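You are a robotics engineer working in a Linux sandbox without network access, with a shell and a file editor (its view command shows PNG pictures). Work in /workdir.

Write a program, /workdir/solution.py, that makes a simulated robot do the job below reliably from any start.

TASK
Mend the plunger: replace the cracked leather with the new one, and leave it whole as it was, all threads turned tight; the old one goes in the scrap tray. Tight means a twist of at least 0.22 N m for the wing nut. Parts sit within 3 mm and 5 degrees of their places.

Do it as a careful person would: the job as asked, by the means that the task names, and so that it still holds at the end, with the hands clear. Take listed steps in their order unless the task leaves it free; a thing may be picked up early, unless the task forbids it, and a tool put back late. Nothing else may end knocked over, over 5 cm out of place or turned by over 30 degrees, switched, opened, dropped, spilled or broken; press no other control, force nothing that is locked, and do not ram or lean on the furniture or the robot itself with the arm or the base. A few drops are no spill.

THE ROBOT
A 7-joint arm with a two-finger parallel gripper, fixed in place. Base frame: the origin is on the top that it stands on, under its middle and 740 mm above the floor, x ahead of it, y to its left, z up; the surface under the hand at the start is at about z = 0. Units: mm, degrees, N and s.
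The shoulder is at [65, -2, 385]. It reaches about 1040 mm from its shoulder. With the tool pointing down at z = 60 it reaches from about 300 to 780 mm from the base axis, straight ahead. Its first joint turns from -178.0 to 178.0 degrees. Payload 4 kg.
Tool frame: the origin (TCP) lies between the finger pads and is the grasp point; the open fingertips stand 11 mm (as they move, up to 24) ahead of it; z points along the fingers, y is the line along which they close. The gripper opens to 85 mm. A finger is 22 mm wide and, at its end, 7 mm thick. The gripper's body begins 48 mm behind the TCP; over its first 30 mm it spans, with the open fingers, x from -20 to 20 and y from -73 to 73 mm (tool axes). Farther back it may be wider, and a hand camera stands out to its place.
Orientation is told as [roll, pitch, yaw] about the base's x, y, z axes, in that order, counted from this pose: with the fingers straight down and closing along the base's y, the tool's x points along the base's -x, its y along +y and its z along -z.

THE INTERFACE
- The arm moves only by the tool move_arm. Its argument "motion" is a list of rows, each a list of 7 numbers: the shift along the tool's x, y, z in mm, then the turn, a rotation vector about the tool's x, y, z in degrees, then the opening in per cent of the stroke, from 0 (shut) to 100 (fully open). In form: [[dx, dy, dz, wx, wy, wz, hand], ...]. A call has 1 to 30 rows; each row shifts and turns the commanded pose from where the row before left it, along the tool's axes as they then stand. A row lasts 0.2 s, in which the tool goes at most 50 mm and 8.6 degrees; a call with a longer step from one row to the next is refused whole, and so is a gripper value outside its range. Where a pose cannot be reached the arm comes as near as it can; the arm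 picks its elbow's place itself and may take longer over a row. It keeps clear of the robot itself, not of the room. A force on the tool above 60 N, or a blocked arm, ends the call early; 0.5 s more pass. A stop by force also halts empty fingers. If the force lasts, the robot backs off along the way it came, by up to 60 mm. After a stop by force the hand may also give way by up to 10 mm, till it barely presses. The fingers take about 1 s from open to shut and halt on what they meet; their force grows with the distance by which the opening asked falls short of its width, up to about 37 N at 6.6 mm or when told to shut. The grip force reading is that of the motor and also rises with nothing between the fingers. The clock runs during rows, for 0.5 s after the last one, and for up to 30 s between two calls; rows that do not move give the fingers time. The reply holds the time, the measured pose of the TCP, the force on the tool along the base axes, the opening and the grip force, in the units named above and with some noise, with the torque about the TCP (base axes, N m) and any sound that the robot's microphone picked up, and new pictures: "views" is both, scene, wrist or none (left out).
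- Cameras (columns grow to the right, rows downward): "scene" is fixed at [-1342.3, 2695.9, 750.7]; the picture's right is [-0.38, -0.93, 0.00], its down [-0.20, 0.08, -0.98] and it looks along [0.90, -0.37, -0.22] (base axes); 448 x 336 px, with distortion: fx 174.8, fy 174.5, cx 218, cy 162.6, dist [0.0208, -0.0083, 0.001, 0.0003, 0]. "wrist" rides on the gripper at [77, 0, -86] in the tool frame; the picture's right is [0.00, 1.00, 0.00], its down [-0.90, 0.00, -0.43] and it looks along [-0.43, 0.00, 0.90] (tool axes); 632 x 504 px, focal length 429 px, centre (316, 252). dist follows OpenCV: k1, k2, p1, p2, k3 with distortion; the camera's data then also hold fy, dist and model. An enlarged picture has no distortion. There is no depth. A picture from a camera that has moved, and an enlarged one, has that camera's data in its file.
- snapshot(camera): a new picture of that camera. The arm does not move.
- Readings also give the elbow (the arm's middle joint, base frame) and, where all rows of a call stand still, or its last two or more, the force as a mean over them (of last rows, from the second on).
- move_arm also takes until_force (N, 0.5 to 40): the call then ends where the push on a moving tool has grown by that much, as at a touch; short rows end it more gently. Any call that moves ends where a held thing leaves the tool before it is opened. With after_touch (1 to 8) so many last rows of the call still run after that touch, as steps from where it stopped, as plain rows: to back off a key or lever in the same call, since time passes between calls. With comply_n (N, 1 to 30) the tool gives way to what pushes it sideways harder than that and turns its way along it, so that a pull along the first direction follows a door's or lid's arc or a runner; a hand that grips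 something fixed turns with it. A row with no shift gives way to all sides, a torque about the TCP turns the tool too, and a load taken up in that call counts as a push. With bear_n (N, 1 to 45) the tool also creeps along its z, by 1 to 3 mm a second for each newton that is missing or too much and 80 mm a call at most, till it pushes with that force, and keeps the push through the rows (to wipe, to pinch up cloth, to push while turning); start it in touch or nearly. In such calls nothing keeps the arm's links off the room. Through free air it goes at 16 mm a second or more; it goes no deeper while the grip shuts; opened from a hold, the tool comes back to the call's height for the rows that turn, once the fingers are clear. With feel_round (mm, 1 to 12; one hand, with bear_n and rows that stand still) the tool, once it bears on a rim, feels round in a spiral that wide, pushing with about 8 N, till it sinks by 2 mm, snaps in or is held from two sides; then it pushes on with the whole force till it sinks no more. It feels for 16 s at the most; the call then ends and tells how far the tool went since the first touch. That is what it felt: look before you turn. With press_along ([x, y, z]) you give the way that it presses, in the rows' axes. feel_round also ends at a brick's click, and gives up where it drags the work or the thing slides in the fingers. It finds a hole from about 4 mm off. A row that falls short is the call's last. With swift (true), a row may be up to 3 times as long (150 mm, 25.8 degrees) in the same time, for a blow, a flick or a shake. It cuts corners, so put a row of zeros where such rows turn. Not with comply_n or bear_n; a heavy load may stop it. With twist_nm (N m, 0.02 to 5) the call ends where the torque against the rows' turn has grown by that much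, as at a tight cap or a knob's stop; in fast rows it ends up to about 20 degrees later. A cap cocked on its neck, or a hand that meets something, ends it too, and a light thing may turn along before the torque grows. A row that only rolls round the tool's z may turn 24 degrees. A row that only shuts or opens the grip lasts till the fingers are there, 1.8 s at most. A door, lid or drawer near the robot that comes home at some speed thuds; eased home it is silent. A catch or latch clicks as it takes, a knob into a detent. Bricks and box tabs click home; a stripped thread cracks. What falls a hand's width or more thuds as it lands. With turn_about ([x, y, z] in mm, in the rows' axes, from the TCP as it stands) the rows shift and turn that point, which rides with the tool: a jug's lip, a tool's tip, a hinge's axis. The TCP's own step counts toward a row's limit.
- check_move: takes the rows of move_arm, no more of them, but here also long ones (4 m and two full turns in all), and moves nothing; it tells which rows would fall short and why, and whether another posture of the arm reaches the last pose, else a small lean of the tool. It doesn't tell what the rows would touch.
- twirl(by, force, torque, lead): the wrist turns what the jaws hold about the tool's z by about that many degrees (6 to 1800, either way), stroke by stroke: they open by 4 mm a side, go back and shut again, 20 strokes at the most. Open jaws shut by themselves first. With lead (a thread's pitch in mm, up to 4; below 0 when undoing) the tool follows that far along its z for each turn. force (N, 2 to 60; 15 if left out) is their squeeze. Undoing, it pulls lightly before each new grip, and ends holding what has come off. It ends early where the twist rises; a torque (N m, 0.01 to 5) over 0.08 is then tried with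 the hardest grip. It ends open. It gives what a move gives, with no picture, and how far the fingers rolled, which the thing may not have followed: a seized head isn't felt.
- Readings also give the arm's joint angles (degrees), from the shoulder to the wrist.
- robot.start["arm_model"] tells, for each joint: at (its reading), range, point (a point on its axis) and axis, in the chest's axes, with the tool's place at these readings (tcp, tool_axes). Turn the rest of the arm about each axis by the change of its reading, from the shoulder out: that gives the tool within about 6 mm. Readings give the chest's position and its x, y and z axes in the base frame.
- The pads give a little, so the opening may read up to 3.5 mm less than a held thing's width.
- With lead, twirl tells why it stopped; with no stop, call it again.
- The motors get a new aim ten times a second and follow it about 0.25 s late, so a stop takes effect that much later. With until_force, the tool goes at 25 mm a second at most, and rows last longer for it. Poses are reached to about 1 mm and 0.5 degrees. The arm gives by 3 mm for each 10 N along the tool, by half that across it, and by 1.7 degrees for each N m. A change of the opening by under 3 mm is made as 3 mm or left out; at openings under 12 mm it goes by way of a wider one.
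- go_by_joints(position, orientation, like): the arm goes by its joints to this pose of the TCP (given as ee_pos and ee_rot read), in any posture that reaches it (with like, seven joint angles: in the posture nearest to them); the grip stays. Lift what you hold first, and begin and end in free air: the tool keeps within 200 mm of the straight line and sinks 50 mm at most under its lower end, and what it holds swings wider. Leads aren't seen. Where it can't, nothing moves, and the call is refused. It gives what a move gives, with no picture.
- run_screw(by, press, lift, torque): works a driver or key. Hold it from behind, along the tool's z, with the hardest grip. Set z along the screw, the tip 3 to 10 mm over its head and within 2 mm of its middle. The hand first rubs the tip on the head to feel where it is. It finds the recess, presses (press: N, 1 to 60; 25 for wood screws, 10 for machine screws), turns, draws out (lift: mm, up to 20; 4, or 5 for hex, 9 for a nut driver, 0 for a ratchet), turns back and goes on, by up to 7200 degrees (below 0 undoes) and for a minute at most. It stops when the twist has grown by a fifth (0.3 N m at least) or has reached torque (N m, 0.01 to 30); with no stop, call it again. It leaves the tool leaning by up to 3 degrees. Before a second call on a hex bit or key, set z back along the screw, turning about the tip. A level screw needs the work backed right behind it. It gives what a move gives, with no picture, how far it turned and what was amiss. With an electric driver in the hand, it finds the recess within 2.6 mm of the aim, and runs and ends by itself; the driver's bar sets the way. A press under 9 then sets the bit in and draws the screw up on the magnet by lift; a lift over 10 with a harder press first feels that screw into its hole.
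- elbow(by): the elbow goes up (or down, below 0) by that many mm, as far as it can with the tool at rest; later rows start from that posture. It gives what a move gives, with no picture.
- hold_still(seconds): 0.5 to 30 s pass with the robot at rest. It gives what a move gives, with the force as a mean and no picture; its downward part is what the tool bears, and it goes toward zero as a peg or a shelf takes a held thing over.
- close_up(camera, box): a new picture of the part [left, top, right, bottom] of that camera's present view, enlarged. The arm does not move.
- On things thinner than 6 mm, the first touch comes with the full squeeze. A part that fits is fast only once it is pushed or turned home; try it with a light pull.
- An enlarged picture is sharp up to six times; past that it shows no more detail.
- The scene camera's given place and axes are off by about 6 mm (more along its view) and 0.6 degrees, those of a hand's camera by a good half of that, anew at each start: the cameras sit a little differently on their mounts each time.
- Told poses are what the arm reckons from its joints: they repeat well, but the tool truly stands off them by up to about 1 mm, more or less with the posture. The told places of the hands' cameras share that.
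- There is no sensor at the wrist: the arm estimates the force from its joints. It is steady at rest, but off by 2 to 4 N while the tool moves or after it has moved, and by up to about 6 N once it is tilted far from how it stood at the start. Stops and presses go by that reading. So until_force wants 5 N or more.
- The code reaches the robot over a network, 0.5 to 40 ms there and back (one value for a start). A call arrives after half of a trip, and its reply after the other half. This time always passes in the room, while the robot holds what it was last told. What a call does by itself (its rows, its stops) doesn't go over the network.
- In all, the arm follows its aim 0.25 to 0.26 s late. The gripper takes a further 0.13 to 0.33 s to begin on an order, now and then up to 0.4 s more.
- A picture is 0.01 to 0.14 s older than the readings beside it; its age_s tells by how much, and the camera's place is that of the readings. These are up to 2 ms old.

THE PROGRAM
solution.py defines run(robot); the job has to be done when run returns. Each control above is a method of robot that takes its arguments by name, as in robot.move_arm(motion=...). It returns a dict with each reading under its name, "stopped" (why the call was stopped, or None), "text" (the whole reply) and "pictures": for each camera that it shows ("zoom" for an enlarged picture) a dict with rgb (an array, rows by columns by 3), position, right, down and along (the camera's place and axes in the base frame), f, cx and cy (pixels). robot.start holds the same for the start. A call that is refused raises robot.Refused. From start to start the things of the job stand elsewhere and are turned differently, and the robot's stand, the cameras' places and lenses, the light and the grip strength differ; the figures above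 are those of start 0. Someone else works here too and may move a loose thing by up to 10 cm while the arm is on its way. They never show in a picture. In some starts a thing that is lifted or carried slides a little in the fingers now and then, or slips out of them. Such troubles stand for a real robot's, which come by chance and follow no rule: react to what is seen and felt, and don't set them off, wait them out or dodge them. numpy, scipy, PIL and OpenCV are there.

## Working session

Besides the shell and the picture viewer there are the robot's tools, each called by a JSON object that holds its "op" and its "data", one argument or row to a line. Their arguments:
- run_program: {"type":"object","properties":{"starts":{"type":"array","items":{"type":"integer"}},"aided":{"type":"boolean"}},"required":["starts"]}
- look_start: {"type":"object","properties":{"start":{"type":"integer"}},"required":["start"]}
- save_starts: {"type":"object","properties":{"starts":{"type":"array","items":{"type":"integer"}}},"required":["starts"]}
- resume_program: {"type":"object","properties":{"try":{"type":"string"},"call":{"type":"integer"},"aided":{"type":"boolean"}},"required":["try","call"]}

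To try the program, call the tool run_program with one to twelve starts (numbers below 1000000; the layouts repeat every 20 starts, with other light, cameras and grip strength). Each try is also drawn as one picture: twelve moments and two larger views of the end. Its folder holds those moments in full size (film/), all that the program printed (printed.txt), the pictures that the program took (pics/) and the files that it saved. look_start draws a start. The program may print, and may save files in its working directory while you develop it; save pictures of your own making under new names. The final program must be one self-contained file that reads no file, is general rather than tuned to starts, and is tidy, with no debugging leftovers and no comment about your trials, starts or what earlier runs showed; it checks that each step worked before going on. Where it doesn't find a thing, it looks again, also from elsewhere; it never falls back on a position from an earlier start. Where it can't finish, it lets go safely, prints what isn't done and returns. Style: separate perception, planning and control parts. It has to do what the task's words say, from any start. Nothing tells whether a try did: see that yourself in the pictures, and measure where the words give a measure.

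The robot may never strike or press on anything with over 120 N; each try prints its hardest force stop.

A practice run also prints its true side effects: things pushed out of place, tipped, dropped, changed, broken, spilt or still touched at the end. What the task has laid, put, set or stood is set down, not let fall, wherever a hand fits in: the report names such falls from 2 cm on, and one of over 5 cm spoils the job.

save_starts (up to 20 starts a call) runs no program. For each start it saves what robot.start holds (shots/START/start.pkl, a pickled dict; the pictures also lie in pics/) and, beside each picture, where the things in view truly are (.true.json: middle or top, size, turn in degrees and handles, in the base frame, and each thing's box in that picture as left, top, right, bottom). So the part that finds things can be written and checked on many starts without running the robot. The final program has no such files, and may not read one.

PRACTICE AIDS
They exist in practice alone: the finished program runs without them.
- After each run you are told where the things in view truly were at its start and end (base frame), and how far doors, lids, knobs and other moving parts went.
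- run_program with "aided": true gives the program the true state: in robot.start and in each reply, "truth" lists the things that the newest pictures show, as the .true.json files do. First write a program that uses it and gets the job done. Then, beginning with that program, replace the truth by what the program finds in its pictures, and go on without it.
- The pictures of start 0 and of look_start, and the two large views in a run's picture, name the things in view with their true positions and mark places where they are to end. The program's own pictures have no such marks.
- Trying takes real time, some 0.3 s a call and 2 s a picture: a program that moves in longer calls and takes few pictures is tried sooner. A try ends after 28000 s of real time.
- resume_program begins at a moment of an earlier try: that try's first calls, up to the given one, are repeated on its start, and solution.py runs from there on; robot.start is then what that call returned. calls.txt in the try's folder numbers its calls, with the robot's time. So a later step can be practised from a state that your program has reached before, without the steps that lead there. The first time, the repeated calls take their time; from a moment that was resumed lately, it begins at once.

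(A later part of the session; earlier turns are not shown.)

```bash
cd /workdir/dev; ls -la . old; cat build.sh; wc -l p*.py
```

```text
.:
total 9464
drwxr-xr-x 3 agent agent    4096 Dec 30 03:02 .
drwxr-xr-x 8 agent agent    4096 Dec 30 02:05 ..
-rwxr-xr-x 1 agent agent     225 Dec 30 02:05 build.sh
-rw-r--r-- 1 agent agent     394 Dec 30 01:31 data.py
-rw-r--r-- 1 agent agent     960 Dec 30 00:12 e1.py
-rw-r--r-- 1 agent agent     753 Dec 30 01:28 e10.py
-rw-r--r-- 1 agent agent     779 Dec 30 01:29 e10q.py
-rw-r--r-- 1 agent agent    1369 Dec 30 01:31 e11.py
-rw-r--r-- 1 agent agent    1370 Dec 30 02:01 e12.py
-rw-r--r-- 1 agent agent     814 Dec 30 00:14 e2.py
-rw-r--r-- 1 agent agent     927 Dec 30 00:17 e3.py
-rw-r--r-- 1 agent agent    1704 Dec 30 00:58 e4.py
-rw-r--r-- 1 agent agent    1246 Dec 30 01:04 e5.py
-rw-r--r-- 1 agent agent    1344 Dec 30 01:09 e6.py
-rw-r--r-- 1 agent agent     540 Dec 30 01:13 e7.py
-rw-r--r-- 1 agent agent     527 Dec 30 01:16 e8.py
-rw-r--r-- 1 agent agent     274 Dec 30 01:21 e9.py
-rw-r--r-- 1 agent agent     656 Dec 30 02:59 ins.py
-rwxr-xr-x 1 agent agent     146 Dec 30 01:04 last.sh
-rw-r--r-- 1 agent agent    5167 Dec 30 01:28 lib.py
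-rw-r--r-- 1 agent agent 1800457 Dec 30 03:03 m.png
-rw-r--r-- 1 agent agent 4801750 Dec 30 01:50 m0.png
-rw-r--r-- 1 agent agent 2803335 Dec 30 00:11 m1.png
-rwxr-xr-x 1 agent agent      64 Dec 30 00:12 mk.sh
-rw-r--r-- 1 agent agent     411 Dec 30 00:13 mont.py
drwxr-xr-x 2 agent agent    4096 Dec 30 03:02 old
-rw-r--r-- 1 agent agent    3525 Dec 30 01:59 p0_head.py
-rw-r--r-- 1 agent agent   12596 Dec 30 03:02 p1_see.py
-rw-r--r-- 1 agent agent   12643 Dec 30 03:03 p2_things.py
-rw-r--r-- 1 agent agent    9958 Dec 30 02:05 p3_plan.py
-rw-r--r-- 1 agent agent    4049 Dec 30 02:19 p4_ctl.py
-rw-r--r-- 1 agent agent   20443 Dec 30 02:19 p5_job.py
-rw-r--r-- 1 agent agent    4128 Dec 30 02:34 p9_dev.py
-rw-r--r-- 1 agent agent    1649 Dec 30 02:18 r.py
-rw-r--r-- 1 agent agent     350 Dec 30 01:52 t1.py
-rw-r--r-- 1 agent agent     964 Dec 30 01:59 t10.py
-rw-r--r-- 1 agent agent     342 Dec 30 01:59 t11.py
-rw-r--r-- 1 agent agent    1563 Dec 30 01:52 t2.py
-rw-r--r-- 1 agent agent    1303 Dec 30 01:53 t3.py
-rw-r--r-- 1 agent agent     462 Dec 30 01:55 t4.py
-rw-r--r-- 1 agent agent    1238 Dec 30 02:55 t5.py
-rw-r--r-- 1 agent agent    1691 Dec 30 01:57 t6.py
-rw-r--r-- 1 agent agent    2009 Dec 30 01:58 t7.py
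-rw-r--r-- 1 agent agent    2870 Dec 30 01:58 t8.py
-rw-r--r-- 1 agent agent     994 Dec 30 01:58 t9.py
-rw-r--r-- 1 agent agent     396 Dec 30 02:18 u1.py
-rw-r--r-- 1 agent agent    1256 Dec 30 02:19 u2.py
-rw-r--r-- 1 agent agent     408 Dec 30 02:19 u3.py
-rw-r--r-- 1 agent agent     577 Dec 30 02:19 u4.py
-rw-r--r-- 1 agent agent     842 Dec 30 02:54 u5.py
-rw-r--r-- 1 agent agent     427 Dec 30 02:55 u6.py
-rw-r--r-- 1 agent agent     925 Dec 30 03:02 u7.py
-rw-r--r-- 1 agent agent     581 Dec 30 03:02 u8.py
-rw-r--r-- 1 agent agent     432 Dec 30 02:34 x1.py
-rw-r--r-- 1 agent agent    1514 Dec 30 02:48 x2.py
-rw-r--r-- 1 agent agent    1197 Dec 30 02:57 x3.py

old:
total 84
drwxr-xr-x 2 agent agent  4096 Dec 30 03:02 .
drwxr-xr-x 3 agent agent  4096 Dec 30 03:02 ..
-rw-r--r-- 1 agent agent  3525 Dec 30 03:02 p0_head.py
-rw-r--r-- 1 agent agent 12316 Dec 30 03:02 p1_see.py
-rw-r--r-- 1 agent agent  8927 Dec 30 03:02 p2_things.py
-rw-r--r-- 1 agent agent  9958 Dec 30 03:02 p3_plan.py
-rw-r--r-- 1 agent agent  4049 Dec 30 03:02 p4_ctl.py
-rw-r--r-- 1 agent agent 20443 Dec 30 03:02 p5_job.py
-rw-r--r-- 1 agent agent  4128 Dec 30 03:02 p9_dev.py
#!/bin/bash
# dev/build.sh [final]
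cd /workdir; if [ "$1" = final ]; then cat dev/p[0-5]_*.py > solution.py; else cat dev/p[0-5]_*.py dev/p9_dev.py $2 > solution.py; fi; python3 -m py_compile solution.py && wc -l solution.py
  121 p0_head.py
  244 p1_see.py
  258 p2_things.py
  205 p3_plan.py
  111 p4_ctl.py
  450 p5_job.py
   77 p9_dev.py
 1466 total
```

```bash
cd /workdir/dev; cat p0_head.py p1_see.py
```

```text
"""Mend the pump plunger: swap its cracked cup leather for the new one.

The wing nut, the valve cage and the brass ring come off the stud and are parked on
the bench, the cracked leather goes into the scrap tray, and the stack is built up
again on the new leather and screwed tight.

Units are mm, degrees, N and N m. A pose is a 4 x 4 matrix in the robot's base frame.
"""
import itertools

import cv2
import numpy as np
from scipy.optimize import least_squares, minimize
from scipy.spatial import cKDTree
from scipy.spatial.transform import Rotation


class Trouble(Exception):
    """A step cannot be finished."""


# ======================================================================== geometry

UP = np.array([0., 0., 1.])
TOOL_DOWN = np.diag([-1., 1., -1., 1.])
CAMERA_IN_TOOL = np.array([77., 0., -86.])


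def pose_of(position=(0, 0, 0), rpy=(0, 0, 0)):
    pose = np.eye(4)
    pose[:3, :3] = Rotation.from_euler('xyz', rpy, degrees=True).as_matrix()
    pose[:3, 3] = position
    return pose


def tool_pose(position, yaw, lean=0., roll=0.):
    """Fingers down, turned by yaw; a positive lean lifts the camera's side."""
    return pose_of(position, (roll, lean, yaw)) @ TOOL_DOWN


def tool_angles(pose):
    """Roll, lean and yaw of a tool pose."""
    return Rotation.from_matrix((pose @ TOOL_DOWN)[:3, :3]).as_euler('xyz', degrees=True)


def twist_pose(twist):
    """Pose of a shift and a rotation vector."""
    pose = np.eye(4)
    pose[:3, :3] = Rotation.from_rotvec(twist[3:], degrees=True).as_matrix()
    pose[:3, 3] = twist[:3]
    return pose


def twist_of(pose):
    return np.r_[pose[:3, 3], Rotation.from_matrix(pose[:3, :3]).as_rotvec(degrees=True)]


def level_poses(xy, yaws):
    """A stack of upright poses on the bench."""
    poses = np.tile(np.eye(4), (len(xy), 1, 1))
    cos, sin = np.cos(np.radians(yaws)), np.sin(np.radians(yaws))
    poses[:, 0, 0], poses[:, 0, 1], poses[:, 1, 0], poses[:, 1, 1] = cos, -sin, sin, cos
    poses[:, :2, 3] = xy
    return poses


def inverse(pose):
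    return np.linalg.inv(pose)


def placed(pose, points):
    """The points carried by one pose, or by each of a stack of poses."""
    return points @ np.swapaxes(pose[..., :3, :3], -1, -2) + pose[..., None, :3, 3]


def shifted(pose, shift):
    return pose_of(shift) @ pose


def raised(pose, height):
    return shifted(pose, height * UP)


def wrapped(angle, period=360.):
    return (angle + period / 2) % period - period / 2


def bearing(vector):
    return np.degrees(np.arctan2(vector[1], vector[0]))


def heading(angle):
    return np.array([np.cos(np.radians(angle)), np.sin(np.radians(angle)), 0.])


def tilt_of(pose):
    return np.degrees(np.arccos(np.clip(pose[2, 2], -1, 1)))


def circle(radius, z, count=24, centre=(0, 0)):
    angle = (np.arange(count) + .5) * 2 * np.pi / count
    return np.c_[centre[0] + radius * np.cos(angle), centre[1] + radius * np.sin(angle),
                 np.full(count, float(z))]


def polygon(corners, spacing):
    """Points along the sides of a closed polygon."""
    corners = np.asarray(corners, float)
    return np.vstack([np.linspace(a, b, int(np.ceil(np.linalg.norm(b - a) / spacing)), False)
                      for a, b in zip(corners, np.roll(corners, -1, 0))])


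def rectangle(half_x, half_y, z, spacing):
    return polygon([(half_x, half_y, z), (-half_x, half_y, z),
                    (-half_x, -half_y, z), (half_x, -half_y, z)], spacing)


def lattice(*axes):
    return np.array(list(itertools.product(*axes)), float)


# ====================================================================== perception

# Tests on a pixel's red and blue (log ratios to green) and its log brightness, all three
# counted from the bench's own, which takes out the light and the camera's colour cast.
COLOURS = {
    'bench': lambda r, b, v: (np.hypot(r - .005, b + .015) < .05) & (v > -1),
    'paper': lambda r, b, v: (np.hypot(r + .04, b - .135) < .04) & (v > -.6),
    'steel': lambda r, b, v: (np.hypot(r + .08, b - .21) < .05) & (v > -.75),
    'bright': lambda r, b, v: (np.hypot(r + .04, b - .17) < .13) & (v > -.6),
    'green': lambda r, b, v: (r < -.15) & (b < .15) & (v < -.3),
    'red': lambda r, b, v: r > .5,
    'brass': lambda r, b, v: (b < -.18) & (r > .02) & (r < -.5 * b + .02) & (r < .33),
    'tan': lambda r, b, v: (b < -.24) & (r > .2) & (r > -.5 * b + .02),
    'brown': lambda r, b, v: (r > .18) & (r < .4) & (b > -.25) & (b < -.03),
    'black': lambda r, b, v: (np.hypot(r, b - .15) < .15) & (v < -.9),
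}


def log_colour(rgb):
    logs = np.log(cv2.GaussianBlur(rgb.astype(np.float32), (0, 0), 1) + 4)
    return np.dstack([logs[..., 0] - logs[..., 1], logs[..., 2] - logs[..., 1], logs.mean(2)])


def bench_colour(pictures):
    """The yellowest of the colours that fill much of the pictures."""
    pixels = np.vstack([log_colour(p['rgb'])[:300:3, ::3].reshape(-1, 3) for p in pictures])
    seeds = pixels[::37]
    share = cKDTree(pixels[:, :2]).query_ball_point(seeds[:, :2], .03, return_length=True)
    common = seeds[share > .3 * share.max()]
    colour = common[np.argmin(common[:, 1])]
    for _ in range(5):
        colour = np.median(pixels[np.linalg.norm(pixels[:, :2] - colour[:2], axis=1) < .04], 0)
    return colour


def finger_reach(gap):
    """How far the fingertips stand ahead of the TCP at this opening."""
    return np.interp(gap, [0, 21, 45, 58, 85], [24, 23.5, 21.3, 19, 11])


class View:
    """A wrist picture, with the camera's pose and the picture's colour classes."""

    def __init__(self, picture, tool, gap, bench, mount=None):
        self.tool = tool
        self.told = np.eye(4)
        axes = np.array([picture['right'], picture['down'], picture['along']]).T
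        self.told[:3, :3] = Rotation.from_matrix(axes).as_matrix()
        self.told[:3, 3] = picture['position']
        self.camera = self.told if mount is None else self.told @ mount
        self.focal = picture['f']
        self.centre = np.array([picture['cx'], picture['cy']]) - .5
        self.image = cv2.GaussianBlur(picture['rgb'].astype(np.float32), (0, 0), .7)
        self.bench = bench
        self.free = np.ones(self.image.shape[:2], bool)
        self._rgb, self._masks = picture['rgb'], {}
        self._leave_out_fingers(gap, slack=4 if mount is None else .5)

    @property
    def eye(self):
        return self.camera[:3, 3]

    def _leave_out_fingers(self, gap, slack):
        inner, tip = gap / 2 - slack, finger_reach(gap) + slack
        pad = lattice((-11 - slack, 11 + slack), (inner, gap / 2 + 8 + slack), (tip, tip - 40))
        back = lattice((-13, 13), (inner + 3, gap / 2 + 22 + slack), (tip - 24, -50))
        link = lattice((-20, 20), (inner + 8, 95), (tip - 46, -55))
        for side, block in itertools.product((1, -1), (pad, back, link)):
            self.leave_out(placed(self.tool, block * (1, side, 1)))

    def leave_out(self, points):
        """Count the part of the picture that these points span as unseen."""
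        corners = self.project(points).clip(-2e4, 2e4).round().astype(np.int32)
        covered = np.zeros(self.free.shape, np.uint8)
        cv2.fillConvexPoly(covered, cv2.convexHull(corners), 1)
        self.free, self._masks = self.free & (covered == 0), {}

    def mask(self, colours):
        """Where the picture has one of these colours (names parted by blanks)."""
        if colours not in self._masks:
            channels = np.moveaxis(log_colour(self._rgb) - self.bench, 2, 0)
            tests = [COLOURS[name](*channels) for name in colours.split()]
            self._masks[colours] = np.any(tests, 0) & self.free
        return self._masks[colours]

    def project(self, points, camera=None):
        camera = self.camera if camera is None else camera
        local = (points - camera[:3, 3]) @ camera[:3, :3]
        return self.centre + self.focal * local[..., :2] / np.maximum(local[..., 2:], 1)

    def unproject(self, pixels, z):
        """Where the rays through the pixels come down to the height z."""
        rays = np.c_[(pixels - self.centre) / self.focal, np.ones(len(pixels))]
        rays = rays @ self.camera[:3, :3].T
        return self.eye + rays * (z - self.eye[2]) / np.minimum(rays[:, 2:], -.05)

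    def lookup(self, mask, points):
        """The mask's value at each point's pixel; false outside the picture."""
        column, row = np.moveaxis(self.project(points).round().astype(int), -1, 0)
        height, width = mask.shape
        inside = (column >= 0) & (column < width) & (row >= 0) & (row < height)
        return inside & mask[row.clip(0, height - 1), column.clip(0, width - 1)]


def rim(radius, z, face, side=0, centre=(0, 0), count=None):
    """Edge samples of a circle: point, tangent and the normals of the two faces that meet.

    face is +1 or -1 as the flat face looks up or down, side is 1 on an outer wall."""
    points = circle(radius, z, count or int(12 + 2 * radius), centre)
    radial = (points - (*centre, z)) / radius
    flat = np.tile(face * UP, (len(points), 1))
    return np.stack([points, np.cross(UP, radial), flat, radial if side else flat], 1)


class Shape:
    """A thing's looks, in its own frame.

    probes: (colours, points) that show these colours; the first probe's first point is
    the anchor from which a search starts. rims: its edges. walls: (radius, bottom, top)
    of round walls, whose outlines are edges too. period: its turn symmetry, 0 if round."""

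    def __init__(self, probes, rims=(), walls=(), period=0, grain=6):
        self.probes, self.walls, self.period, self.grain = probes, walls, period, grain
        self.rims = np.concatenate(rims) if rims else np.zeros((0, 4, 3))

    def edges(self, pose, eye):
        """Points and tangents of the edges that face the eye, in the thing's frame."""
        eye = placed(inverse(pose), eye[None])[0]
        facing = np.einsum('nkd,nd->nk', self.rims[:, 2:], eye - self.rims[:, 0]).max(1) > 0
        points, tangents = [self.rims[facing, 0]], [self.rims[facing, 1]]
        for radius, bottom, top in self.walls:
            if np.hypot(*eye[:2]) > 1.3 * radius:
                spread = np.degrees(np.arccos(radius / np.hypot(*eye[:2])))
                heights = np.arange(bottom + 1.5, top - 1, 2.5)[:, None] * UP
                for side in (1, -1):
                    points.append(radius * heading(bearing(eye) + side * spread) + heights)
                    tangents.append(np.tile(UP, (len(heights), 1)))
        return np.vstack(points), np.vstack(tangents)


def likeness(views, shape, poses):
    """For each pose, how well the probes meet their colours: 0 to 1."""
    score = np.ones(len(poses))
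    for colours, points in shape.probes:
        world = placed(poses, points)
        hits = sum(view.lookup(view.mask(colours), world).mean(1) for view in views)
        seen = sum(view.lookup(view.free, world).mean(1) for view in views)
        score *= (hits + .02) / (np.maximum(seen, .7) + .02)
    return score ** (1 / len(shape.probes))


def align(views, shape, pose, reach, turn=0.):
    """The likest pose near this one, shifted along the bench and turned about the vertical."""
    while True:
        steps = np.linspace(-1, 1, 7)
        trials = lattice(steps * reach, steps * reach, steps * turn if turn else (0,))
        poses = level_poses(trials[:, :2] + pose[:2, 3], trials[:, 2])
        scores = likeness(views, shape, poses @ shifted(pose, -pose[:3, 3] * (1, 1, 0)))
        best = trials[scores > scores.max() - .01].mean(0)
        pose = pose_of((*(best[:2] + pose[:2, 3]), 0), (0, 0, best[2])) @ shifted(
            pose, -pose[:3, 3] * (1, 1, 0))
        if reach < shape.grain / 2:
            return pose, likeness(views, shape, pose[None])[0]
        reach, turn = reach / 2, turn / 2


def search(views, shape, allowed=None):
    """The likest pose of a thing that stands anywhere on the bench, and its score."""
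    colours, (anchor, *_) = shape.probes[0]
    spots = np.vstack([view.unproject(np.argwhere(view.mask(colours))[::3, ::-1], anchor[2])
                       for view in views])[:, :2]
    spots = np.unique((spots / shape.grain).round(), axis=0) * shape.grain
    spots = spots[np.hypot(*spots.T) < 1200]
    if allowed is not None and len(spots):
        spots = spots[allowed(spots)]
    if not len(spots):
        return None, 0.
    step = 10 if shape.period else 0
    yaws = np.arange(0, shape.period, step) if step else (0,)
    trials = [level_poses(spots, yaw) @ pose_of(-anchor * (1, 1, 0)) for yaw in yaws]
    scores = np.concatenate([likeness(views, shape, poses) for poses in trials])
    trials = np.concatenate(trials)[np.argsort(-scores)[:4]]
    return best_of(align(views, shape, pose, shape.grain, step) for pose in trials)


def best_of(findings):
    return max(findings, key=lambda finding: finding[1], default=(None, 0.))


def edge_offsets(view, points, tangents, reach):
    """For each model point: how its pixel moves across the edge as the point moves, how
    many pixels away the picture's edge lies, and how clear that edge is."""
    pixels = view.project(points)
    along = view.project(points + .1 * tangents) - pixels
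    normals = along[:, ::-1] * (1, -1) / (np.linalg.norm(along, axis=1)[:, None] + 1e-9)
    slopes = np.stack([((view.project(points + .01 * axis) - pixels) * normals).sum(1) / .01
                       for axis in np.eye(3)], 1)
    span = max(reach * np.median(np.linalg.norm(slopes, axis=1)), 1.5)
    steps = np.arange(-np.ceil(2 * span) - 2, np.ceil(2 * span) + 3) / 2
    grid = (pixels[:, None] + steps[:, None] * normals[:, None]).astype(np.float32)
    profile = cv2.remap(view.image, grid[..., 0], grid[..., 1], cv2.INTER_CUBIC,
                        borderMode=cv2.BORDER_REPLICATE)
    contrast = np.linalg.norm(profile[:, 2:] - profile[:, :-2], axis=2)
    before, middle, after = contrast[:, :-2], contrast[:, 1:-1], contrast[:, 2:]
    peaks = np.sqrt(middle) * ((middle >= before) & (middle > after))
    peaks = peaks * np.exp(-.5 * (steps[2:-2] / span) ** 2)
    pick = (np.arange(len(points)), peaks.argmax(1))
    bend = np.minimum(before[pick] + after[pick] - 2 * middle[pick], -1e-6)
    offsets = steps[2:-2][pick[1]] + np.clip((before[pick] - after[pick]) / bend / 4, -.25, .25)
    clearness = np.clip((middle[pick] - 2.5) / 6, 0, 1) * (peaks[pick] > 0)
    return slopes, offsets, clearness


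def fit_edges(views, shape, pose, play, axes=np.eye(3), reach=2.5):
    """Fit a pose to the pictures' edges. play is the spread allowed for the three shifts
    and three turns along axes. Returns the pose and the share of the edges that were met."""
    start, twist, play = pose, np.zeros(6), np.maximum(play, 1e-3)
    about = np.eye(4)
    about[:3, :3], about[:3, 3] = axes, placed(pose, shape.rims[:, 0]).mean(0)
    for reach in np.geomspace(reach, .5, 5):
        rows, offsets, clearness = [], [], []
        for view in views:
            points, tangents = shape.edges(pose, view.eye)
            points, tangents = placed(pose, points), tangents @ pose[:3, :3].T
            seen = view.lookup(view.free, points)
            if seen.sum() > 5:
                slopes, away, clear = edge_offsets(view, points[seen], tangents[seen], reach)
                turns = np.radians(np.cross(points[seen] - about[:3, 3], slopes))
                rows.append(np.c_[slopes @ axes, turns @ axes])
                offsets.append(away)
                clearness.append(clear)
        if not rows:
            return start, 0.
        rows, offsets, clearness = np.vstack(rows), np.hstack(offsets), np.hstack(clearness)
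        step = np.zeros(6)
        for scale in np.geomspace(max(2 * np.median(abs(offsets)), .5), .5, 6):
            weights = clearness / (1 + ((offsets - rows @ step) / scale) ** 2) ** 2
            step = np.linalg.solve(rows.T * weights @ rows + np.diag(play ** -2.),
                                   rows.T * weights @ offsets - twist / play ** 2)
        twist = twist + step
        pose = about @ twist_pose(twist) @ inverse(about) @ start
    return pose, np.mean(clearness * (abs(offsets - rows @ step) < .8))
```

```bash
cd /workdir/dev; cat p2_things.py
```

```text
# ---------------------------------------------------------------- what things look like

STUD_TIP = 157.
LEAFLET_FOOT = lattice((-210, 210), (-96.5, 96.5), (0,))
LEAFLET_FACE = np.array([(-210, -96.5, 0), (210, -96.5, 0), (210, 54.5, 265), (-210, 54.5, 265)])
TRAY_HALF, TRAY_HEIGHT, TRAY_FLOOR = (65., 50.), 25., 4.
PLATE_HALF, PLATE_TOP = (70., 45.), 10.
SCREWS = lattice((-58.1, 58.1), (-33.1, 33.1), (10.7,))
WINGS = np.array([(13, 0, 8), (13, 0, 16), (17, 0, 22), (20.5, 0, 12), (21.5, 0, 20.5)])
WINGS = np.vstack([WINGS, WINGS * (-1, 1, 1)])

TRAY = Shape(
    [('steel', np.vstack([(0, 0, TRAY_FLOOR), rectangle(50, 35, TRAY_FLOOR, 25)])),
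     ('bench', rectangle(76, 61, 12, 25))],
    period=180, grain=12)
PLUNGER = Shape(
    [('green', circle(17, 143, 10)[[2, 1, 3, 6, 7, 8]]), ('brass', circle(8, STUD_TIP, 8)),
     ('brown', rectangle(65, 40, PLATE_TOP, 25)), ('bench', rectangle(80, 55, 5, 30))],
    period=360)
SCREW = Shape([('bright', circle(2, 0, 8)), ('brown', circle(6.5, 0, 12))],
              [rim(3.6, 0, 1)], grain=2)
HEAD = Shape(
    [('brass', circle(8, STUD_TIP, 16)), ('bright', circle(2, STUD_TIP, 8))],
    [rim(10.5, STUD_TIP, 1), rim(5.35, STUD_TIP, 1), rim(22.5, 143, 1)], grain=2)


def find_leaflet(views):
    """Pose of the standing leaflet whose outline covers the most paper and the least bench."""
    gains = [(view.mask('paper') * 1. - 2 * view.mask('bench'))[::4, ::4] for view in views]
    paper = np.vstack([view.unproject(np.argwhere(view.mask('paper'))[::20, ::-1], 120)
                       for view in views])
    if len(paper) < 200:
        return None

    def loss(place):
        pose, total = level_poses(place[None, :2], place[2] / 3)[0], 0.
        for view, gain in zip(views, gains):
            outline = np.zeros(gain.shape, np.uint8)
            for piece in (LEAFLET_FOOT, LEAFLET_FACE):
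                corners = (4 * view.project(placed(pose, piece))).clip(-3e4, 3e4).astype(np.int32)
                cv2.fillConvexPoly(outline, cv2.convexHull(corners), 1, shift=4)
            total -= gain[outline > 0].sum()
        return total

    fits = []
    for yaw in range(0, 360, 30):
        start = np.r_[np.median(paper[:, :2], 0), 3 * yaw]
        options = dict(initial_simplex=start + 50 * np.eye(4, 3), xatol=2, fatol=20)
        fits.append(minimize(loss, start, method='Nelder-Mead', options=options))
    x, y, yaw = min(fits, key=lambda fit: fit.fun).x
    return pose_of((x, y, 0), (0, 0, yaw / 3))


class Part:
    """A loose part, in a frame under its middle with z along its bore.

    seat: the height of its underside on the stud. grip: the TCP's place in its frame for
    work on the stud, as (toward the wrist, up), and leans: the tool's leans that suit it.
    squeeze: the opening to ask for when holding it; a soft part goes oval under that.
    rights_itself: the tilt from which it falls back onto its underside. marks: probes
    that tell its top from its bottom."""

    def __init__(self, name, colours, inside, rims, wall, seat, grip, leans=(0,), squeeze=0.,
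                 rights_itself=15, marks=(), period=0):
        self.name, self.colours, self.seat = name, colours, seat
        self.grip, self.leans, self.squeeze, self.soft = grip, leans, squeeze, squeeze > 0
        self.rights_itself = rights_itself
        self.radius, _, self.height = wall
        self.shape = Shape([(colours, inside)], rims, [wall], period, grain=3)
        self.marked = Shape([(colours, inside), *marks])
        self.body = self.shape.rims[::3, 0]
        self.span = np.hypot(self.body[:, 0], self.body[:, 1]).max()
        self.middle = self.body[:, 2].max() / 2 * UP

    def lowest(self, pose):
        return placed(pose, self.body)[..., 2].min(-1)

    def centre(self, pose):
        return placed(pose, self.middle[None])[0]


def tube(radius, bore, height):
    return [rim(radius, height, 1, 1), rim(bore, height, 1), rim(radius, 0, -1, 1)]


def wing_edges():
    outline = np.array([(10.5, 0, 3.7), (22.2, 0, 9.7), (23.6, 0, 22), (16.1, 0, 24), (10, 0, 15)])
    for end, side in itertools.product((1, -1), (1, -1)):
        for a, b in zip(outline[:-1] * (end, 1, 1), outline[1:] * (end, 1, 1)):
            tangent = (b - a) / np.linalg.norm(b - a)
            normals = (0, side, 0), np.cross((0, end, 0), tangent)
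            yield np.array([(point + (0, 2.5 * side, 0), tangent, *normals)
                            for point in np.linspace(a, b, 7)[1:-1]])


def cup_leather(name, colours):
    inside = np.vstack([circle(14, 4, 8), circle(27, 18, 16), circle(26, 4, 12)])
    rims = [rim(29.2, 19.1, 1, 1), rim(26.05, 19.1, 1), rim(5.6, 4.1, 1, count=32),
            rim(29, 4, -1, 1, count=36), rim(26.5, 0, -1, count=36), rim(5.6, 0, -1, count=32)]
    return Part(name, colours, inside, rims, (29.1, 4, 19), seat=75, grip=(3, 24.5),
                leans=(38, 46, 54), squeeze=49, rights_itself=74)


NUT = Part('wing nut', 'brass', np.vstack([circle(8.5, 13, 8), circle(8.5, 1.5, 8), WINGS]),
           [*tube(10.5, 5.35, 14), rim(5.35, 0, -1), *wing_edges()], (10.5, 0, 14),
           seat=143, grip=(0, 26), period=180)
CAGE = Part('valve cage', 'green red', np.vstack([circle(20.5, 34, 16), circle(20.5, 2, 16)]),
            tube(22.6, 5.5, 36), (22.6, 0, 36), seat=107, grip=(0, 31),
            marks=[('red', np.vstack([circle(11, z, 24) for z in (8, 11, 14)])),
                   ('green', circle(11, 36, 12))])
RING = Part('brass ring', 'brass', np.vstack([circle(20.5, 26, 16), circle(20.5, 2, 16)]),
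            [*tube(22.6, 5.55, 28), rim(5.55, 0, -1)], (22.6, 0, 28), seat=79, grip=(0, 38.5))
OLD_LEATHER = cup_leather('cracked leather', 'black')
NEW_LEATHER = cup_leather('new leather', 'tan')
LEATHER_ON_BENCH = Shape([*NEW_LEATHER.shape.probes, ('bench steel', circle(38, 10, 16))])


def overturned(part, pose):
    """The pose with the part's two ends changed round."""
    return pose @ pose_of(2 * part.middle, (180, 0, 0))


def calibrate(views, plunger):
    """The camera's offset on its mount and the plunger's pose, from views round the plunger."""
    screws, heads = [], []
    for view in views:
        head, score = align([view], HEAD, plunger, 16)
        head, fit = fit_edges([view], HEAD, head, (3, 3, 4, 0, 0, 0), reach=1.5)
        if score < .7 or fit < .4:
            continue
        tip = placed(head, STUD_TIP * UP[None])
        heads.append((view, placed(inverse(view.camera), tip)[0]))
        for screw in SCREWS:
            place, score = align([view], SCREW, plunger @ pose_of(screw), 14)
            place, fit = fit_edges([view], SCREW, place, (2, 2, 0, 0, 0, 0), reach=1.5)
            if score > .8 and fit > .4:
                screws.append((view, screw, view.project(place[:3, 3])))
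    if len(heads) < 3 or len(screws) < 4:
        return None

    def model(x):
        return twist_pose(x[:6]), shifted(plunger @ pose_of(rpy=(0, 0, x[8])), (*x[6:8], 0))

    def errors(x):
        mount, stand = model(x)
        terms = [.4 * x[:6] / (3, 3, 3, .3, .3, .3)]
        for view, screw, pixel in screws:
            terms.append(.5 * (view.project(placed(stand, screw[None])[0], view.told @ mount) - pixel))
        for view, seen in heads:
            tip = placed(inverse(view.told @ mount) @ stand, STUD_TIP * UP[None])[0]
            terms.append(view.focal * (tip[:2] / tip[2] - seen[:2] / seen[2]))
            terms.append([100 * (tip[2] / seen[2] - 1)])
        return np.concatenate(terms)

    fit = least_squares(errors, np.zeros(9), loss='soft_l1', f_scale=.5)
    return model(fit.x) if np.median(abs(fit.fun)) < .8 else None


def settle_part(view, part, pose, reach):
    """Pose of a part that has moved along the bench by up to reach, and how well it fits."""
    turn = 12 if part.shape.period or tilt_of(pose) > 10 else 0
    pose, score = align([view], part.shape, pose, reach, turn)
    if score < .7:
        return pose, 0.
    starts = (shifted(pose, shift) for shift in lattice((-2, 0, 2), (-2, 0, 2), (0,)))
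    return best_of(fit_edges([view], part.shape, start, (3, 3, 0, 0, 0, turn / 2), reach=1.5)
                   for start in starts)


def spots_of(view, part):
    """Where the view shows patches of the part's colour and of about its size."""
    mask = cv2.morphologyEx(view.mask(part.colours).astype(np.uint8), cv2.MORPH_CLOSE,
                            np.ones((5, 5)))
    _, _, stats, pixels = cv2.connectedComponentsWithStats(mask)
    spots = view.unproject(pixels[1:], 15)
    depths = (spots - view.eye) @ view.camera[:3, 2]
    sizes = stats[1:, cv2.CC_STAT_AREA] * (depths / view.focal) ** 2 / (np.pi * part.radius ** 2)
    return spots[(sizes > .25) & (sizes < 3.5) & (np.hypot(spots[:, 0], spots[:, 1]) < 1100)]


def fallen_part(views, part, spot):
    """Pose of a part that lies in any attitude near the spot, and how well it fits."""
    steps = np.arange(-56, 57, 3.5)
    voxels = spot + lattice(steps, steps, steps + 8)
    votes = sum(view.lookup(view.mask(part.colours), voxels) * 1.
                - view.lookup(view.free & ~view.mask(part.colours), voxels) * 3 for view in views)
    if votes.max() < 2:
        return None, 0.
    voxels = voxels[votes >= min(votes.max(), 2)]
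    centre = np.median(voxels, 0)
    for _ in range(3):
        distances = np.linalg.norm(voxels - centre, axis=1)
        centre = voxels[distances < distances.min() + 1.3 * part.span].mean(0)

    spins = range(0, part.shape.period, 20) or (0,)
    angles = [(spin, tilt, around) for tilt in range(0, 181, 15) for spin in spins
              for around in np.linspace(0, 360, int(24 * np.sin(np.radians(tilt))) + 1, False)]
    turns = np.tile(np.eye(4), (len(angles), 1, 1))
    turns[:, :3, :3] = Rotation.from_euler('zyz', angles, degrees=True).as_matrix()
    shifts = lattice((0, -3, 3), (0, -3, 3), (0, -3, 3, -6, 6))
    trials = np.array([shifted(turns @ pose_of(-part.middle), centre + shift) for shift in shifts])
    scores = np.array([likeness(views, part.shape, poses) for poses in trials])
    scores -= .002 * np.linalg.norm(shifts, axis=1)[:, None] + (part.lowest(trials) < -4)
    starts = [trials[scores[:, k].argmax(), k] for k in np.argsort(-scores.max(0))[:30]]

    def fitted(start):
        return fit_edges(views, part.shape, start, (3, 3, 3, 8, 8, 8), reach=2.5)

    pose, fit = best_of(map(fitted, starts))
    for _ in range(2):
        pose, fit = best_of(fitted(shifted(pose, shift)) for shift in shifts if abs(shift[2]) < 4)
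    if part is not NUT:
        findings = [(pose, fit), fitted(overturned(part, pose))]
        pose, fit = max(findings, key=lambda found: (
            -tilt_of(found[0]) if part is RING
            else found[1] * likeness(views, part.marked, found[0][None])[0]))
    return pose, fit * (likeness(views, part.shape, pose[None])[0] > .7)


def part_on_stud(view, part, plunger, heights):
    """Pose of a part that sits on the stud at about one of these heights, and its fit."""
    yaws = np.arange(0, part.shape.period or 1, 3)
    turned = level_poses(np.zeros((len(yaws), 2)), yaws)
    findings = []
    for z in heights:
        scores = likeness([view], part.shape, raised(plunger, z) @ turned)
        best = np.radians(2 * yaws[scores > scores.max() - .04])
        yaw = np.degrees(np.angle(np.exp(1j * best).sum())) / 2
        start = raised(plunger, z) @ pose_of(rpy=(0, 0, yaw))
        findings.append(fit_edges([view], part.shape, start, (.3, .3, 3, 0, 0, 5), reach=1.5))
    pose, fit = best_of(findings)
    return pose, fit * (likeness([view], part.shape, pose[None])[0] > .6)


def part_in_hand(view, part, hold, gap):
    """The held part's pose in the tool's frame, starting from the last known, and its fit."""
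    across = hold[1, :3]
    oval = np.eye(4)
    if part.soft:
        oval[:3, :3] += (min((gap + 1.7) / 58.4, 1) - 1) * np.outer(across, across)

    def fitted(start):
        pose, fit = fit_edges([view], part.shape, view.tool @ start @ oval,
                              (2, .7, 2, 1, 3, 0), view.tool[:3, :3], reach=1.5)
        return inverse(view.tool) @ pose @ inverse(oval), fit

    found = fitted(hold)
    if found[1] > .7:
        return found
    steps = np.arange(-12, 13, 2.)
    slides = lattice(steps, (0,), steps, (0,), range(-30, 31, 6), (0,))
    pads = pose_of((0, 0, 10))
    starts = np.array([pads @ twist_pose(slide) @ inverse(pads) @ hold for slide in slides])
    scores = likeness([view], part.shape, view.tool @ starts @ oval)
    scores -= .002 * np.linalg.norm(slides / (1, 1, 1, 3, 3, 3), axis=1)
    return best_of([found] + [fitted(start) for start in starts[np.argsort(-scores)[:80]]])
```

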